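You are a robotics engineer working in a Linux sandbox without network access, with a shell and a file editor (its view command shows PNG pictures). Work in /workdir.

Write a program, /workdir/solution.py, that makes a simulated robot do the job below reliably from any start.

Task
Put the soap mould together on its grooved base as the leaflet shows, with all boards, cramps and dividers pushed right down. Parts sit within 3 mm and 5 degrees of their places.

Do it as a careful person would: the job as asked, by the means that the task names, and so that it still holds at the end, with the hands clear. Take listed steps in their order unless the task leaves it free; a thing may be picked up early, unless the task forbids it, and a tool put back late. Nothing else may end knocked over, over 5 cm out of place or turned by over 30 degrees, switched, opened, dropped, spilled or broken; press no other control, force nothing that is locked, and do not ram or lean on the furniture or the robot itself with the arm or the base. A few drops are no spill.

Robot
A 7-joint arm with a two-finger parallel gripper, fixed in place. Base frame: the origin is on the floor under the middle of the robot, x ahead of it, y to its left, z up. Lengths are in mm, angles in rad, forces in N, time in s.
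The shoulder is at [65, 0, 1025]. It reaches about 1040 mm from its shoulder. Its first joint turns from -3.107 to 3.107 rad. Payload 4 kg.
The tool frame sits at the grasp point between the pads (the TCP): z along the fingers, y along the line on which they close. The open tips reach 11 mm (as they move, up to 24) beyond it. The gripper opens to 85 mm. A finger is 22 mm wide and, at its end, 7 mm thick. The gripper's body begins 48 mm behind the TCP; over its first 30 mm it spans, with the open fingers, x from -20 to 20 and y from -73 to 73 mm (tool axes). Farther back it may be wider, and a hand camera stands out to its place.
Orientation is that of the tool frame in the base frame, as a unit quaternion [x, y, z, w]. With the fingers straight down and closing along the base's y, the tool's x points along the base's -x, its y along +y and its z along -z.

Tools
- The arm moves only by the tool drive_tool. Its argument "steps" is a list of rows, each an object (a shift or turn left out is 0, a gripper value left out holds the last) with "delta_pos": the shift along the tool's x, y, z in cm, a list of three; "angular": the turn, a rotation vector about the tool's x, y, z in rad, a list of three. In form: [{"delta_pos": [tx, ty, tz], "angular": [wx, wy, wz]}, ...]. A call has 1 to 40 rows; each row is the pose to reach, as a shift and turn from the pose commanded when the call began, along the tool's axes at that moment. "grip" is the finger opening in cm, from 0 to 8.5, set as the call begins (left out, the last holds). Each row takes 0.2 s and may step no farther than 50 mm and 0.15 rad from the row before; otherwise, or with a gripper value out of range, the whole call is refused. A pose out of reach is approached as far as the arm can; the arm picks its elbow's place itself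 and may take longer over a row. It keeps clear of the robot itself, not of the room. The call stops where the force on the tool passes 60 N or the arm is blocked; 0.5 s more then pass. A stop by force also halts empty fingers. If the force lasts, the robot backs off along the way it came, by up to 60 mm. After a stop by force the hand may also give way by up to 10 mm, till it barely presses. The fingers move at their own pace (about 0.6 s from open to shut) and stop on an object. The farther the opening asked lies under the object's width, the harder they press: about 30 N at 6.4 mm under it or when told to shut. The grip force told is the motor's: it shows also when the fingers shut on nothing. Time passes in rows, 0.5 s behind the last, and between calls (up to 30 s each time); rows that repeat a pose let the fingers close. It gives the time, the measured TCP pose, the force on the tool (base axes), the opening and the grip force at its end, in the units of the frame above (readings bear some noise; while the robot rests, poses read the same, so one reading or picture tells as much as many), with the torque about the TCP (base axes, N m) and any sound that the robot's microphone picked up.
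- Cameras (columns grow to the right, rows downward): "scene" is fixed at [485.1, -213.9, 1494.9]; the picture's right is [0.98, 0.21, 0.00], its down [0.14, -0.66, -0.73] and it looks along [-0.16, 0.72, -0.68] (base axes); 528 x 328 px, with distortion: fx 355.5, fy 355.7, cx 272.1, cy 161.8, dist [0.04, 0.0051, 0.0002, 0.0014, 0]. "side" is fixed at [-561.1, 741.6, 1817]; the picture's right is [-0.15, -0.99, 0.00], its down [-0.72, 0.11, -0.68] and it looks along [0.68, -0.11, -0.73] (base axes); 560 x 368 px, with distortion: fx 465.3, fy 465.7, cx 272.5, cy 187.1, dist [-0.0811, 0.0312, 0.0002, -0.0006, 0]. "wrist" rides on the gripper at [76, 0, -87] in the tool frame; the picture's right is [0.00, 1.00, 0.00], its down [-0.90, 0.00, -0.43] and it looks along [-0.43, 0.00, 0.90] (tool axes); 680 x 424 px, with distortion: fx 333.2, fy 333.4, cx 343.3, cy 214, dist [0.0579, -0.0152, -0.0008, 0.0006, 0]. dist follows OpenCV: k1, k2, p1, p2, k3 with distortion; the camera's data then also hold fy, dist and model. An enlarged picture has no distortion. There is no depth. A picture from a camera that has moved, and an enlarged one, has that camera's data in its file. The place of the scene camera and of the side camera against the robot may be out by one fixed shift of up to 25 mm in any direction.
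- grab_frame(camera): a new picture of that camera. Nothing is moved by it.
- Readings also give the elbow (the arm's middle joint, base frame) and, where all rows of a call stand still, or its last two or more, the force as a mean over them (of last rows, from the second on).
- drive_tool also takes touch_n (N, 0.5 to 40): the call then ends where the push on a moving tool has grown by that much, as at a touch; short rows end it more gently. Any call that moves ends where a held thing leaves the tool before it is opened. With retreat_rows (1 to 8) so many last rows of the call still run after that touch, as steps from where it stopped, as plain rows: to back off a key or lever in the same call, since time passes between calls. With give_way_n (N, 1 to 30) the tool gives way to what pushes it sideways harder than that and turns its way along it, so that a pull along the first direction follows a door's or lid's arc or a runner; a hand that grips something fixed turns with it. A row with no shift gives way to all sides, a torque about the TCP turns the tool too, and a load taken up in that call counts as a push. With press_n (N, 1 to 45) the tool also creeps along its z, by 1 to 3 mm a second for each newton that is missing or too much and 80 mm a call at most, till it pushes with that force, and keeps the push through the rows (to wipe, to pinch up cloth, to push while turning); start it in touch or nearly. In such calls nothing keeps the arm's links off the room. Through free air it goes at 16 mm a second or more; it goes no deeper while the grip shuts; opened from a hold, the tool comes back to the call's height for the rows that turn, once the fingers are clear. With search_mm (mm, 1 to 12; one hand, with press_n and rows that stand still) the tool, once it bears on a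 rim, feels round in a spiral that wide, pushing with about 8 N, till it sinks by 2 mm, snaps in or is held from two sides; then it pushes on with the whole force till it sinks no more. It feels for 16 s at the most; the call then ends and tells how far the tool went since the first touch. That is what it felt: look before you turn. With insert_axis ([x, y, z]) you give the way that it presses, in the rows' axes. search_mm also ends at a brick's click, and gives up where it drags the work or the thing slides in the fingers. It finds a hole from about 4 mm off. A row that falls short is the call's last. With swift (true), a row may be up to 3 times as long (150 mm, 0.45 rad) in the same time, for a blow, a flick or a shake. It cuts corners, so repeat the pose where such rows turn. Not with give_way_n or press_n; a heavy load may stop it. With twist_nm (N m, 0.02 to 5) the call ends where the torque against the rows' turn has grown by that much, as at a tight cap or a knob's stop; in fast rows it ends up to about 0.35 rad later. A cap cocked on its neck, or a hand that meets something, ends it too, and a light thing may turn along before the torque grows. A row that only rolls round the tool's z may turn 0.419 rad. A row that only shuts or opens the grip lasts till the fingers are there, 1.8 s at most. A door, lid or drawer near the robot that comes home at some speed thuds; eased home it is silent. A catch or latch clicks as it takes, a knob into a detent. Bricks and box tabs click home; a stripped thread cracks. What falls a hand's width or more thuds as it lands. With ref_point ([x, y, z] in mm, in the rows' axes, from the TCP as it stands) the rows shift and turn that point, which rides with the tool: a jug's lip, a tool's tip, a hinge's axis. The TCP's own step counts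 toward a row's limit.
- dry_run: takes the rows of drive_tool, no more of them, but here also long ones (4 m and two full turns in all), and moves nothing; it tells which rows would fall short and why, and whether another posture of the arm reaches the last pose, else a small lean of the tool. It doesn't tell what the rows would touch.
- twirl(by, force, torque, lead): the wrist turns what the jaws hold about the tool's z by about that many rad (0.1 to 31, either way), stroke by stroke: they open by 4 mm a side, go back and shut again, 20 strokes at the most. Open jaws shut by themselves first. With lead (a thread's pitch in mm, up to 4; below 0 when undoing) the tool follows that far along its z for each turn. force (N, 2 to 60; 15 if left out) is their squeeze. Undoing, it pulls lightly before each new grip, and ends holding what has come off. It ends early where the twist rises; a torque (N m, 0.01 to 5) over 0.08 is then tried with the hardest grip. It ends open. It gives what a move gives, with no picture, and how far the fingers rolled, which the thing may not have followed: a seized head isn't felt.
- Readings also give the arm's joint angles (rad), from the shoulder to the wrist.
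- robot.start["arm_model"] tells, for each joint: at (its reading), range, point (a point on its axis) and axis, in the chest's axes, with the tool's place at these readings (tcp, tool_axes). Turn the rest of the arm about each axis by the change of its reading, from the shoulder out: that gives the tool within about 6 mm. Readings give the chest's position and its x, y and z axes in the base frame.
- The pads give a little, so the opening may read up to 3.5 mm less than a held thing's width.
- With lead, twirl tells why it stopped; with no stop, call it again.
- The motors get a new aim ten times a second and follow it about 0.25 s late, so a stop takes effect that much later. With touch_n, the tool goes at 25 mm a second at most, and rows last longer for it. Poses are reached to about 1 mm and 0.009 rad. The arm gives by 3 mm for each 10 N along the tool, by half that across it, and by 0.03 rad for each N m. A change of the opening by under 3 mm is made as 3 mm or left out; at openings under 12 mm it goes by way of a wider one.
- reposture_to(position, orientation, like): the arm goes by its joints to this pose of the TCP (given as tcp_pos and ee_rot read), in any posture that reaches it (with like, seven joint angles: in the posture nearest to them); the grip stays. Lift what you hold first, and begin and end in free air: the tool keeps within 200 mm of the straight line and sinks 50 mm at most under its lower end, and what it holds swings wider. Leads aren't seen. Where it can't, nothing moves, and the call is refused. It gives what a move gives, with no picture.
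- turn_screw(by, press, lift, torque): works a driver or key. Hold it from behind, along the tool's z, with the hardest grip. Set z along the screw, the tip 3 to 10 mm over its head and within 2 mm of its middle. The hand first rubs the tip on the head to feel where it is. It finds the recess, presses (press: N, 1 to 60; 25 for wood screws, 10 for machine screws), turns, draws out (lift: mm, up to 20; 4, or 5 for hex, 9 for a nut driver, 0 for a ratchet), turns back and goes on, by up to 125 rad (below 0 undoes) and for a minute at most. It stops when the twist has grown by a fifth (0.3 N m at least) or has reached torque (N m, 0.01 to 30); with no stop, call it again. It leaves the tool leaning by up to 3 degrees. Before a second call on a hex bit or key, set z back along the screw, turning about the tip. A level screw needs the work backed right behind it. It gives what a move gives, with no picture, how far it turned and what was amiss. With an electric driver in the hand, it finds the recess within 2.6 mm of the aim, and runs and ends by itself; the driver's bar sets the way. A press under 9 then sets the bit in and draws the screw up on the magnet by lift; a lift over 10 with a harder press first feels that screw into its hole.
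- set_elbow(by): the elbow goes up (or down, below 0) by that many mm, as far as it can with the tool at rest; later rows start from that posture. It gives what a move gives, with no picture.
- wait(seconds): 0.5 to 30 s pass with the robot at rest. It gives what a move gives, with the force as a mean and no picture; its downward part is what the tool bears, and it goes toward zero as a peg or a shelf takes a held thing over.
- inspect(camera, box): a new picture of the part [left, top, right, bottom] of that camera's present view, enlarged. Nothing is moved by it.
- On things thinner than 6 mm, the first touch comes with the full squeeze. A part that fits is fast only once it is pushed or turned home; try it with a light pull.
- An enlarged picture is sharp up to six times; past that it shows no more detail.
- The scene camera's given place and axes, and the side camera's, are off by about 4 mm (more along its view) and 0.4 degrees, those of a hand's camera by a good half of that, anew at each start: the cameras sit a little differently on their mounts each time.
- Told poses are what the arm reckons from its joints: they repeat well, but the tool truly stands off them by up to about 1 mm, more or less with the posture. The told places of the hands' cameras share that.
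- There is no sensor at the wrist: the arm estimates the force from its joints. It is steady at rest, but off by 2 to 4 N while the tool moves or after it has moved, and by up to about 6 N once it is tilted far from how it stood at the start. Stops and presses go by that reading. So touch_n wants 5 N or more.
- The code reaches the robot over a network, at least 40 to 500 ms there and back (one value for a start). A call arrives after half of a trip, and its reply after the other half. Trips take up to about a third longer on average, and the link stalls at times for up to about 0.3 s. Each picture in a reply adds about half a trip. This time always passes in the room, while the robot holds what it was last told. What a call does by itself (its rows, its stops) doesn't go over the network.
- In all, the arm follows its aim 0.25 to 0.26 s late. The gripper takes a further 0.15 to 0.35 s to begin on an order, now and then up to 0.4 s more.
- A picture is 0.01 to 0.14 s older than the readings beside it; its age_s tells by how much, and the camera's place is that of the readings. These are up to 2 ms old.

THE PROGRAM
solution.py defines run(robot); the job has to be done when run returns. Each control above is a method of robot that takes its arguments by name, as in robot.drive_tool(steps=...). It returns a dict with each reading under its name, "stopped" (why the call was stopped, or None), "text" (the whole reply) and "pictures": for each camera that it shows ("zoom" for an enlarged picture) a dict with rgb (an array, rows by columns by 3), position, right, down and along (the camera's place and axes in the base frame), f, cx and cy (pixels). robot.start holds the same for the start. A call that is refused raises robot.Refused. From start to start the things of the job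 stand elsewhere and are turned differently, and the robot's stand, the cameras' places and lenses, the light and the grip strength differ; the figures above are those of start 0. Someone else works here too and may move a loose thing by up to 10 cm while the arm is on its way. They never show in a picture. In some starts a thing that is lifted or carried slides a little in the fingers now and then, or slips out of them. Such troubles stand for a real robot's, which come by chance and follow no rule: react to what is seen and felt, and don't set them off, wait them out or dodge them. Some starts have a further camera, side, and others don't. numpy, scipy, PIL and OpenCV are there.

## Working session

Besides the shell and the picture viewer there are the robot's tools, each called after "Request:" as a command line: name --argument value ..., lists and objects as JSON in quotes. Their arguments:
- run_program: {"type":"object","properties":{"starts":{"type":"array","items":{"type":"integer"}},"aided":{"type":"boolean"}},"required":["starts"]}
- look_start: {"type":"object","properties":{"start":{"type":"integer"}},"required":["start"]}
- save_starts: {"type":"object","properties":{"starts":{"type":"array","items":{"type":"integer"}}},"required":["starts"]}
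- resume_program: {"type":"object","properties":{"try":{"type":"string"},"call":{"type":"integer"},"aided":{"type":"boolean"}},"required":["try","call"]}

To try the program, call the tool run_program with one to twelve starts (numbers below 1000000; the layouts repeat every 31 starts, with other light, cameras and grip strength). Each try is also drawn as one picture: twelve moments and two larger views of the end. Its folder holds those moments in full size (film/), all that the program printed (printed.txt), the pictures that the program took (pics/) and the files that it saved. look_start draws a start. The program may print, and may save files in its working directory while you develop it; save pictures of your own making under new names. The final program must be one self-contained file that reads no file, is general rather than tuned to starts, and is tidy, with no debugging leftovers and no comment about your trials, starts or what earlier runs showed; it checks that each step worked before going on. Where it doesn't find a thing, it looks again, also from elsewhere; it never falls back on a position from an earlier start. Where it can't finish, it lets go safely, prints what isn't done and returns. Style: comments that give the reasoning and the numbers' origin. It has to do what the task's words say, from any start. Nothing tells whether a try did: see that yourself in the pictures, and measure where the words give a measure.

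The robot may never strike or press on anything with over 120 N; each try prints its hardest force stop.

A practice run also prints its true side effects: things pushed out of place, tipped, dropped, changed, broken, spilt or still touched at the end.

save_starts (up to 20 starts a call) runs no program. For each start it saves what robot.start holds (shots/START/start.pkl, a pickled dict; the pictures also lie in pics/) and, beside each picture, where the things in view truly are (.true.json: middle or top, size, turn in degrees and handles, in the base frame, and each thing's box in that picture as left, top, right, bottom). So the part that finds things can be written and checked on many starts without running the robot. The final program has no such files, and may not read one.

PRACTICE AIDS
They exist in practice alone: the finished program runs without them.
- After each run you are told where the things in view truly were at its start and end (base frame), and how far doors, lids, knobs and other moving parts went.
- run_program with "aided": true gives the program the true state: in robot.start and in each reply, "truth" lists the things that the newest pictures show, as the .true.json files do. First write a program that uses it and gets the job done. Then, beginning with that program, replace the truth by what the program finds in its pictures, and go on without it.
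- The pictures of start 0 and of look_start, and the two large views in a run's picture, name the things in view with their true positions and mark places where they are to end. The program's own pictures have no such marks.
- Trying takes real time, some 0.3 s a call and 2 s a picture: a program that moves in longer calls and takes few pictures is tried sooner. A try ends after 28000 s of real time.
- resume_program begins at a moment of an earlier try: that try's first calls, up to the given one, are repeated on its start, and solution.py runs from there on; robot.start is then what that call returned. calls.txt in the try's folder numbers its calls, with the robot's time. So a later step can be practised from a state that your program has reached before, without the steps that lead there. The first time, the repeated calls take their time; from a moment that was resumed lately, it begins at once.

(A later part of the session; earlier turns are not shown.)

View /workdir/tmp/a.png

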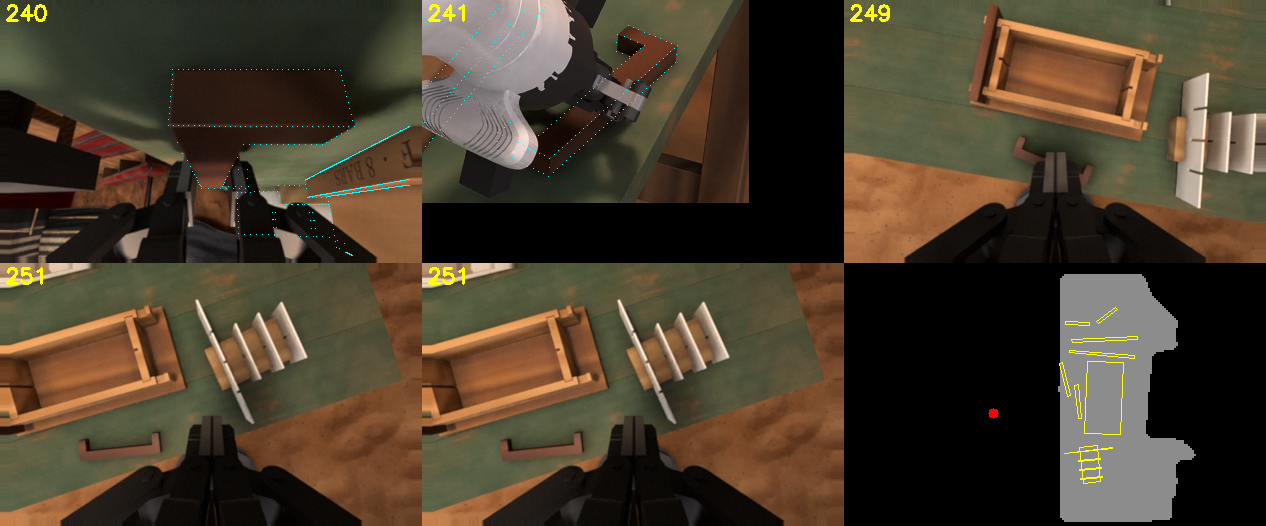

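```bash
cd /workdir && cat dev/off.py && cat src/d_find.py && cat src/f_bench.py
```

```text
# offline bench from a state file
import sys; sys.path.insert(0,'dev')
from pic import *
import types,lib
def offbench(run,state,n):
    r=Run(run); s=pickle.load(open('runs/%s/state_%d.pkl'%(run,state),'rb'))
    j=Job(types.SimpleNamespace(start=r.start)); b=j.bench; j.arm._read([x[2] for x in r.REC[:n] if 'tcp_pos' in x[2]][-1])
    b.mount.value=s['mount']; b.top=Link(s['top'],spread(.7,.002)); b.base=b.stand(BASE,s['base']); b.holder=None if s['holder'] is None else b.stand(HOLDER,s['holder'])
    for seat,(place,p) in zip(b.seats,s['seats']):
        seat.place=place
        if p is not None: b.settle(seat,Body(seat.shape,[Link(p)]))
    g=b.ground=Ground.__new__(Ground); g.corner=s['corner']; g.bare=np.unpackbits(s['bare'])[:161*161].reshape(161,161)>0
    f=[x for x in r.FITS if x[0]>=n][0]
    for a,p in f[2][len(b.mould):]:
        if a!='holder': b.loose.append(b.stand(S[a],p))
    return r,j,b
# ---------------------------------------------------------------------------------------------
# Finding: a part's top face is a level rectangle of known size, height and colour
# ---------------------------------------------------------------------------------------------

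def rectangles(views, length, width, z):
    """Middles (x + iy) and directions of the rectangles at height z that have one of the views'
    straight lines on a long edge."""
    middles, directions = [np.zeros(0, complex)], [np.zeros(0, complex)]
    for view in views:
        for first, last in view.onto_level(view.segments, z) @ [1, 1j, 0]:
            size = abs(last - first)
            if max(25 + 0.1 * length, 0.6 * width) < size < 1.1 * length:
                along = (last - first) / size
                slack = abs(length - size) / 2 + 2
                places = np.arange(-slack, slack, 2.5) + np.array([[0.5j], [-0.5j]]) * width
                middles.append((first + last) / 2 + along * places.ravel())
                directions.append(np.full(places.size, along))
    return np.concatenate(middles), np.concatenate(directions)


def at_level(flat, z):
    return np.stack([flat.real, flat.imag, np.full(flat.shape, z)], -1)


def coloured(views, points, white):
    """For each row of points, the share that shows wood, or a divider's white."""
    hits = seen = 0.0
    for view in views:
        cells = view.cells(points)
        if white:
            bench = np.median(view.image[::8, ::8, 2])
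            fitting = (abs(view.redness[cells]) < 0.11) & (view.image[cells][..., 2] > 1.7 * bench)
        else:
            fitting = view.redness[cells] > 0.07
        hits, seen = hits + (fitting & view.valid[cells]), seen + view.valid[cells]
    return ((hits + 0.04) / (seen + 0.1)).mean(-1)


def outlined(views, points, along, facing=lambda eye: True):
    """For each row of points, how well edges run through them in the directions `along`."""
    hits = seen = 0.0
    for view in views:
        cells, eye = view.cells(points), view.pose[:3, 3]
        sight = np.cross(points - eye, along) @ view.pose[:3, :2] @ [1, -1j] + 1e-9     # an edge's normal
        counts = view.valid[cells] & facing(eye)
        hits = hits + np.maximum((view.slopes[cells] * sight / sight.conj()).real, 0) * counts
        seen = seen + counts
    return ((hits + 0.03) / (seen + 0.1)).mean(-1)


def top_faces(views, length, width, z, white=False, count=5):
    """The likeliest places of such a face: (score, pose of its middle), the best first."""
    middles, along = (column[:, None] for column in rectangles(views, length, width, z))
    stations = np.linspace(-0.47, 0.47, 14) * length
    inside = middles + along * (stations + 0.2j * width * (-1) ** np.arange(14))
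    score = coloured(views, at_level(inside, z), white)
    middles, along, score = (column[score > 0.55] for column in (middles, along, score))
    for sign in (-1, 1):
        edge = middles + along * (stations + 0.5j * sign * width)
        end = middles + along * (0.5 * sign * length + 1j * width * np.linspace(-0.3, 0.3, 5))
        score = score * outlined(views, at_level(edge, z), at_level(along, 0))
        score = score * (0.2 + 0.8 * outlined(views, at_level(end, z), at_level(1j * along, 0)))
    found = []
    while len(found) < count and score.max(initial=0) > 0.05:
        best = score.argmax()
        middle, direction = middles[best, 0], along[best, 0]
        found.append((score[best], shift(middle.real, middle.imag, z) @ turn(z=np.angle(direction))))
        apart = (middles[:, 0] - middle) / direction
        score[(abs(apart.real) < length / 3) & (abs(apart.imag) < 3 + width / 3)] = 0
    return found


def face_grooves(views, body):
    """Turns a board that is grooved on one face the right way round: seen from above, the
    grooves are dark gaps in its bright top."""
    shape, link = body.shape, body.link
    gaps = [(x, 4.5, shape.height) for x in (-END_X, END_X)] if shape is SIDE else [(0, 3.5, shape.height)]
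    darker = 0.0
    for view, gap in itertools.product(views, gaps):
        pair = carry(body.pose, [gap, np.multiply(gap, (1, -1, 1))])
        if view.sees(pair).all():
            darker += np.diff(view.colours(view.project(pair)[0])[:, 0])[0]
    if darker < 0:
        link.value, link.expected = link.value @ HALF_TURN, link.expected @ HALF_TURN
    return abs(darker)


# ---------------------------------------------------------------------------------------------
# Finding a fallen part: one of its edges is placed by two views, and the part is turned about it
# ---------------------------------------------------------------------------------------------

def new_lines(view, white):
    """The view's straight lines that aren't masked and have a part's colour on a side."""
    lines = view.segments[np.linalg.norm(np.diff(view.segments, axis=1)[:, 0], axis=1) > 18]
    run = np.diff(lines, axis=1)
    aside = 1.5 * run[..., ::-1] * (1, -1) / np.linalg.norm(run, axis=2, keepdims=True)
    pixels = lines[:, :1] + run * np.linspace(0.1, 0.9, 6)[:, None]
    shares = [coloured([view], view.pose[:3, 3] + 400 * view.rays(pixels + way), white) for way in (aside, -aside)]
    return lines[np.maximum(*shares) > 0.6]


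def lines_in_space(views, level, over_bench, white, count=70):
    """The likeliest straight edges near the bench, each as its two ends."""
    rays, found = [view.rays(new_lines(view, white)) for view in views], [np.zeros((0, 2, 3))]
    for (view, own), (other, theirs) in itertools.permutations(zip(views, rays), 2):
        eye, normals = view.pose[:3, 3], np.cross(theirs[:, 0], theirs[:, 1])
        depths = normals @ (other.pose[:3, 3] - eye) / (own @ normals.T + 1e-9)
        ends = eye + own[:, None] * depths.transpose(0, 2, 1)[..., None]
        # The edge's middle has to lie between the ends of the other view's line, too.
        middles = ends.mean(2) - other.pose[:3, 3]
        between = (np.cross(middles, theirs[:, 0]) * np.cross(middles, theirs[:, 1])).sum(2) < 0
        found.append(ends[between & (abs(ends[..., 2] - level - 165) < 170).all(2)])
    ends = np.concatenate(found)
    ends = ends[(np.linalg.norm(ends[:, 1] - ends[:, 0], axis=1) > 28) & over_bench(ends.mean(1))]
    run = np.diff(ends, axis=1)
    score = outlined(views, ends[:, :1] + run * np.linspace(0.05, 0.95, 8)[:, None], run)
    score *= np.linalg.norm(run[:, 0], axis=1) ** 0.2
    best = []
    while len(best) < count and score.max(initial=0) > 0:
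        best.append(ends[score.argmax()])
        first, last = best[-1]
        off = np.linalg.norm(np.cross(ends - first, last - first), axis=2) / np.linalg.norm(last - first)
        score[off.max(1) < 3] = 0
    return best


def likeness(views, shape, places):
    """How much the views look like the shape in each of the places."""
    def placed(points):
        return np.einsum("nij,mj->nmi", places[:, :3, :3], points)

    points, along, outward, inside = shape.landmarks
    views = [view for view in views if view.frames(places[:, :3, 3]).mean() > 0.3]

    def facing(eye):
        local = np.einsum("nij,ni->nj", places[:, :3, :3], eye - places[:, :3, 3])
        return ((local[:, None] - points) * outward).max(2) > 0

    if not views:
        return np.zeros(len(places))
    return (outlined(views, placed(points) + places[:, None, :3, 3], placed(along), facing)
            * coloured(views, placed(inside) + places[:, None, :3, 3], shape in DIVIDERS))


def fallen_places(views, shape, level, over_bench, count=8):
    """The likeliest poses of a part that may lie in any way, the best first."""
    corner = shift(0, -shape.width / 2, -shape.height)
    crosswise = turn(y=np.pi / 2) @ shift(shape.length / 2, -shape.width / 2, -shape.height / 2)
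    rolls = np.array([way @ turn(x=angle) for way in (np.eye(4), HALF_TURN) for angle in np.arange(0, 6.28, 0.05)])
    rated = []
    for first, last in lines_in_space(views, level, over_bench, shape in DIVIDERS):
        size = np.linalg.norm(last - first)
        line = pose(Rotation.align_vectors(last - first, (1, 0, 0))[0].as_matrix(), (first + last) / 2)
        for edge, length in ((corner, shape.length), (crosswise, shape.height)):
            turned = line @ rolls
            turned = turned[((turned @ edge)[:, 2] @ np.c_[shape.corners, np.ones(8)].T).min(1) > level - 6]
            if not 0.2 * length < size < length + 15 or not len(turned):
                continue
            slides = np.array([shift(x) for x in lattice(x=(abs(length - size) / 2 + 3, 2.5))[:, 0]])
            for best in turned[np.argsort(-likeness(views, shape, turned @ edge))[:3]]:
                scores = likeness(views, shape, best @ slides @ edge)
                rated.append((scores.max(), best @ slides[scores.argmax()] @ edge))
    found = []
    for _, place in sorted(rated, key=lambda entry: -entry[0]):
        middle = carry(place, shape.middle)
        if all(np.linalg.norm(middle - carry(other, shape.middle)) > 4 for other in found):
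            found.append(place)
    return found[:count]


class Ground:
    """A map, in cells of 10 mm round the base, of where the bench is bare but for the known bodies."""

    def __init__(self, views, level, bodies):
        self.corner = bodies[0].pose[:2, 3] - 800
        points = at_level((np.moveaxis(np.mgrid[:161, :161], 0, -1) * 10 + self.corner) @ [1, 1j], level)
        colours = np.array([np.log(cv2.blur(view.image, (5, 5)).clip(0) + 10)[view.cells(points)] for view in views])
        seen = np.array([view.sees(points, bodies) for view in views])
        colours -= np.median(colours[seen & (colours[..., 0] < colours[..., 1] + 0.05)], axis=0)
        plain = (np.ptp(colours, axis=-1) < 0.25) & (abs(colours.mean(-1) + 0.1) < 0.6)
        bare = ((plain & seen).sum(0) >= 0.6 * seen.sum(0)) & np.any([view.sees(points) for view in views], 0)
        # Scuffs don't count, nor do the deep shadows between parts.
        bare, self.bare = ndimage.grey_closing(ndimage.median_filter(bare, 5), 7), np.ones_like(bare)
        self.bare = bare | ndimage.binary_fill_holes(bare) & (self.room(bodies)(points) < 45)

    def cells(self, points):
        return np.moveaxis(points[..., :2] - self.corner, -1, 0) / 10

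    def room(self, bodies):
        """A function that tells how far points are from these bodies and from all unknown things."""
        free = self.bare.copy()
        for body in bodies:
            hull = cv2.convexHull(np.rint(self.cells(body.corners)[::-1].T).astype(np.int32))
            free &= cv2.fillConvexPoly(np.zeros(free.shape, np.uint8), hull, 1) == 0
        room = 10 * ndimage.distance_transform_edt(free)
        return lambda points: ndimage.map_coordinates(room, self.cells(points), order=1)


# ---------------------------------------------------------------------------------------------
# The bench: what stands where
# ---------------------------------------------------------------------------------------------

# Expected errors, per axis in mm and rad.
POSTURE = spread(0.5, 0.0015)                       # of a told pose of the hand
STANDING = (5, 5, 0.1, 1e-3, 1e-3, 0.03)            # of a part on the bench, in a survey
CLOSE_UP = (1, 1, 0.02, 1e-4, 1e-4, 0.008)          # of the same, from look to look
FALLEN = spread(1.5, 0.02)                          # of a part that may lie in any way
SEATED = (0.3, 0.3, 0.1, 0.004, 0.001, 0.003)       # of a part in the mould, from look to look
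PROUD = (0.3, 0.3, 1.5, 0.004, 0.012, 0.003)        # of the same, if it may not be right down
HELD = (0.5, 0.4, 0.4, 0.002, 0.012, 0.004)         # of a part between the pads
SEEN = 0.5              # a part in its place has a support of 0.6 to 0.9, a wrong place under 0.45
LOOK_DOWN = 0.445       # the pitch of the hand at which its camera looks straight down


def leans(part):
    """The steps by which a fallen part may tip about its foot once it is let go."""
    steps = lattice(roll=(0.07, 0.035), pitch=(0.07, 0.035))
    steps[:, :3] = np.cross(steps[:, 3:], (0, 0, np.ptp(part.corners[:, 2]) / 2))
    return steps


class Bench:
    def __init__(self, arm, seats):
        self.arm, self.seats = arm, seats
        pictures = arm.robot.start["pictures"]
        self.hand = Link(arm.pose)
        self.mount = Link(inverse(arm.pose) @ camera_pose(pictures["wrist"]), spread(2.5, 0.005))
        # The fixed camera is aimed at the work, which lies about a hand's length under the shoulder.
        scene = camera_pose(pictures["scene"])
        ahead = (arm.shoulder[2] - 250 - scene[2, 3]) / scene[2, 2]
        self.bearing = arm.polar(shift(*carry(scene, (0, 0, ahead))) @ DOWN)[0]
        self.top = self.scene = self.base = self.holder = self.held = self.ground = None
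        self.loose, self.fallen = [], set()
        self.failed = []        # poses of the tool at which a grasp came to nothing
        self.surveys = itertools.count()

    @property
    def seated(self):
        return [seat.part for seat in self.seats if seat.part]

    @property
    def missing(self):
        """The shapes of the kit whose place isn't known."""
        shapes = [seat.shape for seat in self.seats if not seat.part]
        for part in self.loose:
            shapes.remove(part.shape)
        return shapes

    @property
    def level(self):
        return self.top.value[2, 3]

    @property
    def mould(self):
        return [self.base] + self.seated

    @property
    def highest(self):
        return max(body.corners[:, 2].max() for body in self.but(self.held))

    @property
    def clear_height(self):
        """How high over the shoulder the empty hand passes all known things."""
        return self.highest + 70 - self.arm.shoulder[2] if self.base else 0

    def but(self, *bodies):
        """All known bodies but these."""
        known = self.mould + self.loose + [self.holder, self.held]
        return [body for body in known if body and body not in bodies]

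    def settle(self, seat, part):
        """Takes a part to be right down in a seat, wherever it has wandered within its play."""
< truncated lines 290-376 >
...      return views + [self.enlarge(self.scene, frame, 6)]

    def survey(self):
        """Finds the base and the parts. A view covers about 600 by 300 mm, so two arcs
        of them cover the arm's reach; if something is missing, more views are taken."""
        height = max(50, self.clear_height)
        stops = [(b, 420, height) for b in (0.75, 0.25, -0.25, -0.75)]
        stops += [(b, 650, height) for b in (-0.75, -0.25, 0.25, 0.75)]
        if not self.scene:
            # Views with the hand turned far both ways tell how the camera truly sits on it.
            stops += [(0.25, 600, 15, 1.3, 0.2), (-0.25, 600, 15, -1.3, 0.2)]
        more = [(b, 560, height) for b in (-1.1, -0.5, 0, 0.5, 1.1)] + [(b, 780, height) for b in (1.0, 0.55)]
        views, middle = [], self.bearing + 0.2 * np.sin(2.4 * next(self.surveys))      # each time from elsewhere
        for round_ in (stops, more):
            views += [self.view_from(middle + bearing, *rest) for bearing, *rest in round_]
            if self.find_base(views):
                self.find_parts(views)
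                if not self.missing:
                    break
        if not self.base or support(views, [self.base], self.but(self.base))[0] < SEEN:
            raise Trouble("the base is not to be seen")
        if not self.scene:
            self.ground = Ground(views, self.level, self.but())
            self.top.expect(self.top.value, spread(0.7, 0.002))
            self.place_scene_camera()
        self.loose = [part for part in self.loose if part not in self.fallen or self.examine(part)]

    def place_scene_camera(self):
        """The fixed camera may be 30 mm off its told place; the known things tell where it is."""
        picture = self.arm.robot.grab_frame(camera="scene")["pictures"]["scene"]
        link = Link(inverse(self.top.value) @ camera_pose(picture), spread(15, 0.007))
        self.scene, bodies = View(picture, [self.top, link], self.arm.limbs), self.but()
        steps = lattice(x=(42, 1.5), y=(42, 1.5), z=(30, 10))
        link.value = link.value @ offset(search([self.scene], bodies, link, steps)[0])
        fit([self.scene], bodies, [link], reach=4)
        views = [self.enlarge(self.scene, np.concatenate([body.corners for body in some]), 6)
                 for some in (bodies, [self.base])]
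        fit(views, bodies, [link], reach=2)

    def adjust(self, views, bodies, reach):
        """Fits the bodies, and with them the errors in the told poses of the views."""
        links = [body.link for body in bodies] + [view.links[0] for view in views]
        fit(views, bodies, links, self.but(*bodies), reach)

    def calibrate(self, views, bodies, reach):
        """The same, and the bench's height and the camera's place on the hand as well. The
        finger pads, which the camera sees, tie it to the tool."""
        fingers = Link(np.eye(4), spread(0.3, 0.002))
        pads = [Body(PAD, [fingers, Link(shift(0, sign * (self.arm.opening + PAD.width) / 2,
                                               Hand(self.arm.opening).tip - PAD.height))])
                for sign in (-1, 1)]
        own = [View(view.picture, [self.mount]) for view in views[::4]]
        links = [body.link for body in bodies] + [view.links[0] for view in views]
        fit(own, pads, [self.mount], reach=3)
        fit(views + own, bodies + pads, links + [self.top, self.mount, fingers], reach=reach)

    def find_base(self, views):
        if self.base:
            self.adjust(views, self.mould, 3)
            if support(views, [self.base], self.seated)[0] > SEEN:
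                return True
        # The bench's height is unknown at first: the one at which the views agree is taken.
        levels = [self.level] if self.base else self.arm.shoulder[2] - np.arange(230, 340, 8)
        faces = [face for z in levels for face in top_faces(views, BASE.length, BASE.width, z + BASE.height)]
        for _, face in sorted(faces, key=lambda face: -face[0])[:4]:
            place = face @ shift(z=-BASE.height)
            if self.base:
                if abs(wrap(heading(place) - heading(self.base.pose))) > np.pi / 2:
                    place = place @ HALF_TURN
                self.base.link.expect(inverse(self.top.value) @ place, STANDING)
                base = self.base
                self.adjust(views, [base], 4)
            else:
                self.top = Link(shift(*place[:3, 3]), (0.01, 0.01, 10, 1e-3, 1e-3, 1e-5))
                base = self.stand(BASE, place)
                self.calibrate(views, [base], 6)
            if support(views, [base], self.seated)[0] > SEEN:
                self.base = base
                return True
        return False

    def stand(self, shape, place):
        return Body(shape, [self.top, Link(inverse(self.top.value) @ place, STANDING)])

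    def find_parts(self, views):
        """First the parts that clearly stand, the long ones before the short ones that would also
        match a stretch of them. Then those that lie as they did, and the rest among the edges left over."""
        lain, self.loose = self.fallen.intersection(self.loose), []
        for shape in sorted(set(self.missing), key=lambda shape: -shape.length):
            self.accept(views, self.standing(views, shape), SEEN + 0.15)
        self.find_holder(views)
        (self.adjust if self.scene else self.calibrate)(views, self.but(), 2)
        self.accept(views, [part for part in lain if self.refit(views, part, leans(part))], SEEN + 0.1)
        for shape in self.missing:
            self.find_stray(views, shape)
        for seat in self.seats:
            if seat.part and support(views, [seat.part], self.but(seat.part))[0] < SEEN:
                part, seat.part = seat.part, None
                if not self.find_stray(views, seat.shape):      # it is only hidden, then
                    seat.part = part

    def standing(self, views, shape):
        """Guesses at a part that stands on the bench or, if it is a divider, in the holder."""
        white = shape in DIVIDERS
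        z = self.level + shape.height + RACK_FLOOR * white
        for face in top_faces(views, shape.length, shape.width, z, white, 8):
            body = self.stand(shape, face[1] @ shift(z=-shape.height))
            fit(views, [body], [body.link], self.but(), 3)
            if shape.one_sided:
                face_grooves(views, body)
            yield body

    def entered(self, views, shape):
        """Guesses at a part that stands on its way into an open seat."""
        for seat in self.open_seats(shape):
            half = (seat.gates[0] - seat.floor) / 2
            body = self.lay(Body(shape, [self.top]), self.base.pose @ seat.place @ shift(z=half))
            step = search(views, [body], body.link, lattice(z=(half + 1, 0.5)), self.but())[0]
            body.link.expect(body.link.value @ offset(step), FALLEN)
            self.refit(views, body, leans(body)[::2])
            yield body

    def lying(self, views, shape):
        """Guesses at a part that lies anyhow, on the bench or on other things. None has fallen before
        the first survey, and what wasn't bare bench then is no part: the leaflet has drawings of them."""
        if not self.ground:
            return
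        others, room_at = self.but(), self.ground.room([])
        for place in fallen_places(views, shape, self.level, lambda points: room_at(points) > 5):
            body = self.lay(Body(shape, [self.top]), place)
            fit(views, [body], [body.link], others, 3)
            points = carry(body.pose, shape.outline)
            if abs(min(points[:, 2].min() - self.level, *(clearance(b.shape, b.pose, points) for b in others))) < 4:
                yield body

    def accept(self, views, guesses, least):
        """Takes the best guesses for missing parts, and tells whether there were any."""
        count = len(self.loose)
        rated = [(*support(views, [body], self.but(), 0.5), body) for body in guesses]
        for shown, amount, body in sorted(rated, key=lambda entry: (0.45 - entry[0]) * entry[1]):
            if (body.shape in self.missing and shown > least and amount > 12
                    and not any(body.overlaps(other) for other in self.but())):
                self.loose.append(body)
        return len(self.loose) > count

    def find_stray(self, views, shape):
        views = [view.without(self.but()) for view in views]
        return shape in self.missing and (self.accept(views, self.standing(views, shape), SEEN + 0.15)
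                                          or self.accept(views, [*self.entered(views, shape),
                                                                 *self.lying(views, shape)], SEEN + 0.1))

    def find_holder(self, views):
        """The holder is where it was, or stands across the dividers with each of them in a slot."""
        places = [body.pose @ turn(z=np.pi / 2) @ shift(x, 0, -RACK_FLOOR)
                  for body in self.loose if body.shape in DIVIDERS for x in RACK_X]
        guesses = [self.stand(HOLDER, place) for place in places[:len(RACK_X)]] + [self.holder] * bool(self.holder)
        others = self.but(self.holder)
        for guess in guesses:
            fit(views, [guess], [guess.link], others, 3)
        self.holder = max(guesses, key=lambda guess: support(views, [guess], others)[0], default=None)

    def refit(self, views, body, steps):
        """Fits a body anew after each of these steps of its link, and keeps the best outcome if that
        shows in the views. Long edges leave a board free to roll, so one fit may well go astray."""
        link, others, rated = body.link, self.but(body), []
        last, error = link.value, link.spread
        for step in steps:
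            link.expect(last @ offset(step), spread(8, 0.1))
            for reach in (7, 1.5):
                fit(views, [body], [link], others, reach)
            shown, amount = support(views, [body], others, 0.6)
            rated.append(((shown - SEEN) * amount, link.value))
        score, best = max(rated, key=lambda entry: entry[0])
        link.expect(best if score > 2 else last, error)
        return score > 2

    def examine(self, part):
        """Measures a fallen part in enlarged views from both sides. Only these show by its grooves
        and slots which way round it lies; an end board is alike both ways up."""
        views = self.look_round(part)
        part.attach([], part.pose, FALLEN, shift(*part.shape.middle))
        flips = np.pi * np.eye(4, 6, 3)
        rounds = flips, lattice(y=(6, 6), roll=(0.4, 0.2)), lattice(x=(30, 10)), flips
        found = [self.refit(views, part, steps) for steps in rounds]
        if part.shape is END and part.pose[2, 2] < 0:
            part.link.value = part.link.value @ turn(y=np.pi)
        self.lay(part, part.pose)
        return any(found)

    # -- Close looks --------------------------------------------------------------------------

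    def look_at(self, *bodies):
        """The hand's camera lies in a held part's plane, and tells best where it is crosswise. The
        fixed camera sees it from aside, with its height and pitch."""
        wrist = self.look()
        corners = np.concatenate([body.corners for body in bodies])
        return [wrist, self.enlarge(self.scene, corners + 12 * np.sign(corners - corners.mean(0)), 6)]

    def track(self, views, bodies, *lattices):
        """Fits bodies where they were last known; the first carries the rest. It is moved by a step
        of each lattice only if that matches the pictures clearly better. Tells whether it is there."""
        first, links, others = bodies[0].link, [body.link for body in bodies], self.but(*bodies)
        if bodies[0] is not self.held:      # the bench seems to move as the error of the told pose changes
            links.append(self.top)

        def state():
            return first.expected, [link.value for link in links]

        def restore(expected, values):
            first.expected = expected
            for link, value in zip(links, values):
                link.value = value

        def settle():
            fit(views, bodies, links, others, 1.0)
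            shown, amount = support(views, bodies, others)
            return shown * (amount > 3), state()

        before, guess = state(), first.value
        shown, best = settle()
        for steps in lattices:
            restore(*before)
            first.value = guess
            step, gain = search(views, bodies, first, steps, others)
            if gain > 2:
                guess = guess @ offset(step)
        if guess is not before[1][0]:
            first.expect(guess, first.spread)
            moved = settle()
            if moved[0] > shown + 0.03:
                shown, best = moved
        restore(*(best if shown > SEEN else before))
        return shown > SEEN

    def see_part(self, part):
        views = self.look_at(part) if part in self.fallen else [self.look()]
        part.link.spread = np.array(FALLEN if part in self.fallen else CLOSE_UP)
        if not (self.track(views, [part], lattice(x=(5, 0.5), y=(4, 0.5), yaw=(0.015, 0.005)))
                or part in self.fallen and self.refit(views, part, leans(part))):
            raise Trouble(f"the {part.shape.name} is no longer where it was")

    def see_mould(self, views):
        self.base.link.expect(self.base.link.value, CLOSE_UP)
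        for seat in self.seats:
            if seat.part:
                self.settle(seat, seat.part)
        steps = lattice(x=(4, 0.5), y=(4, 0.5), yaw=(0.012, 0.004))
        # All but the base and the sides may be riding up with a divider that is being lifted.
        if not (self.track(views, self.mould, steps) or self.track(views, self.mould[:3], steps)):
            raise Trouble("the base is no longer where it was")

    def see_seated(self, views, seat):
        """How far each end of the part in a seat stands proud."""
        part = seat.part
        part.link.spread = np.array(PROUD)
        self.track(views, [part] + self.but(part, self.holder, *self.loose), lattice(z=(12, 0.5), pitch=(0.05, 0.005)))
        if support(views, [part], self.but(part))[0] < SEEN - 0.1:
            raise Trouble(f"the {part.shape.name} is not in its place")
        return carry(inverse(self.base.pose) @ part.pose, part.shape.feet)[:, 2] - seat.floor

    def see_held(self, views):
        """A part may slide and turn between the pads: its long edges tell how far down and round,
        and then its ends how far along."""
        if self.arm.empty:
            raise Trouble(f"the {self.held.shape.name} is not in the fingers")
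        steps = lattice(z=(25, 0.5), pitch=(0.2, 0.005)), lattice(x=(20, 0.25), z=(1.5, 0.5), pitch=(0.015, 0.005))
        if not (self.track(views, [self.held], *steps)
                or self.refit(views, self.held, lattice(z=(8, 8), pitch=(1.3, 0.065)))):
            raise Trouble(f"the {self.held.shape.name} has shifted in the fingers")
```

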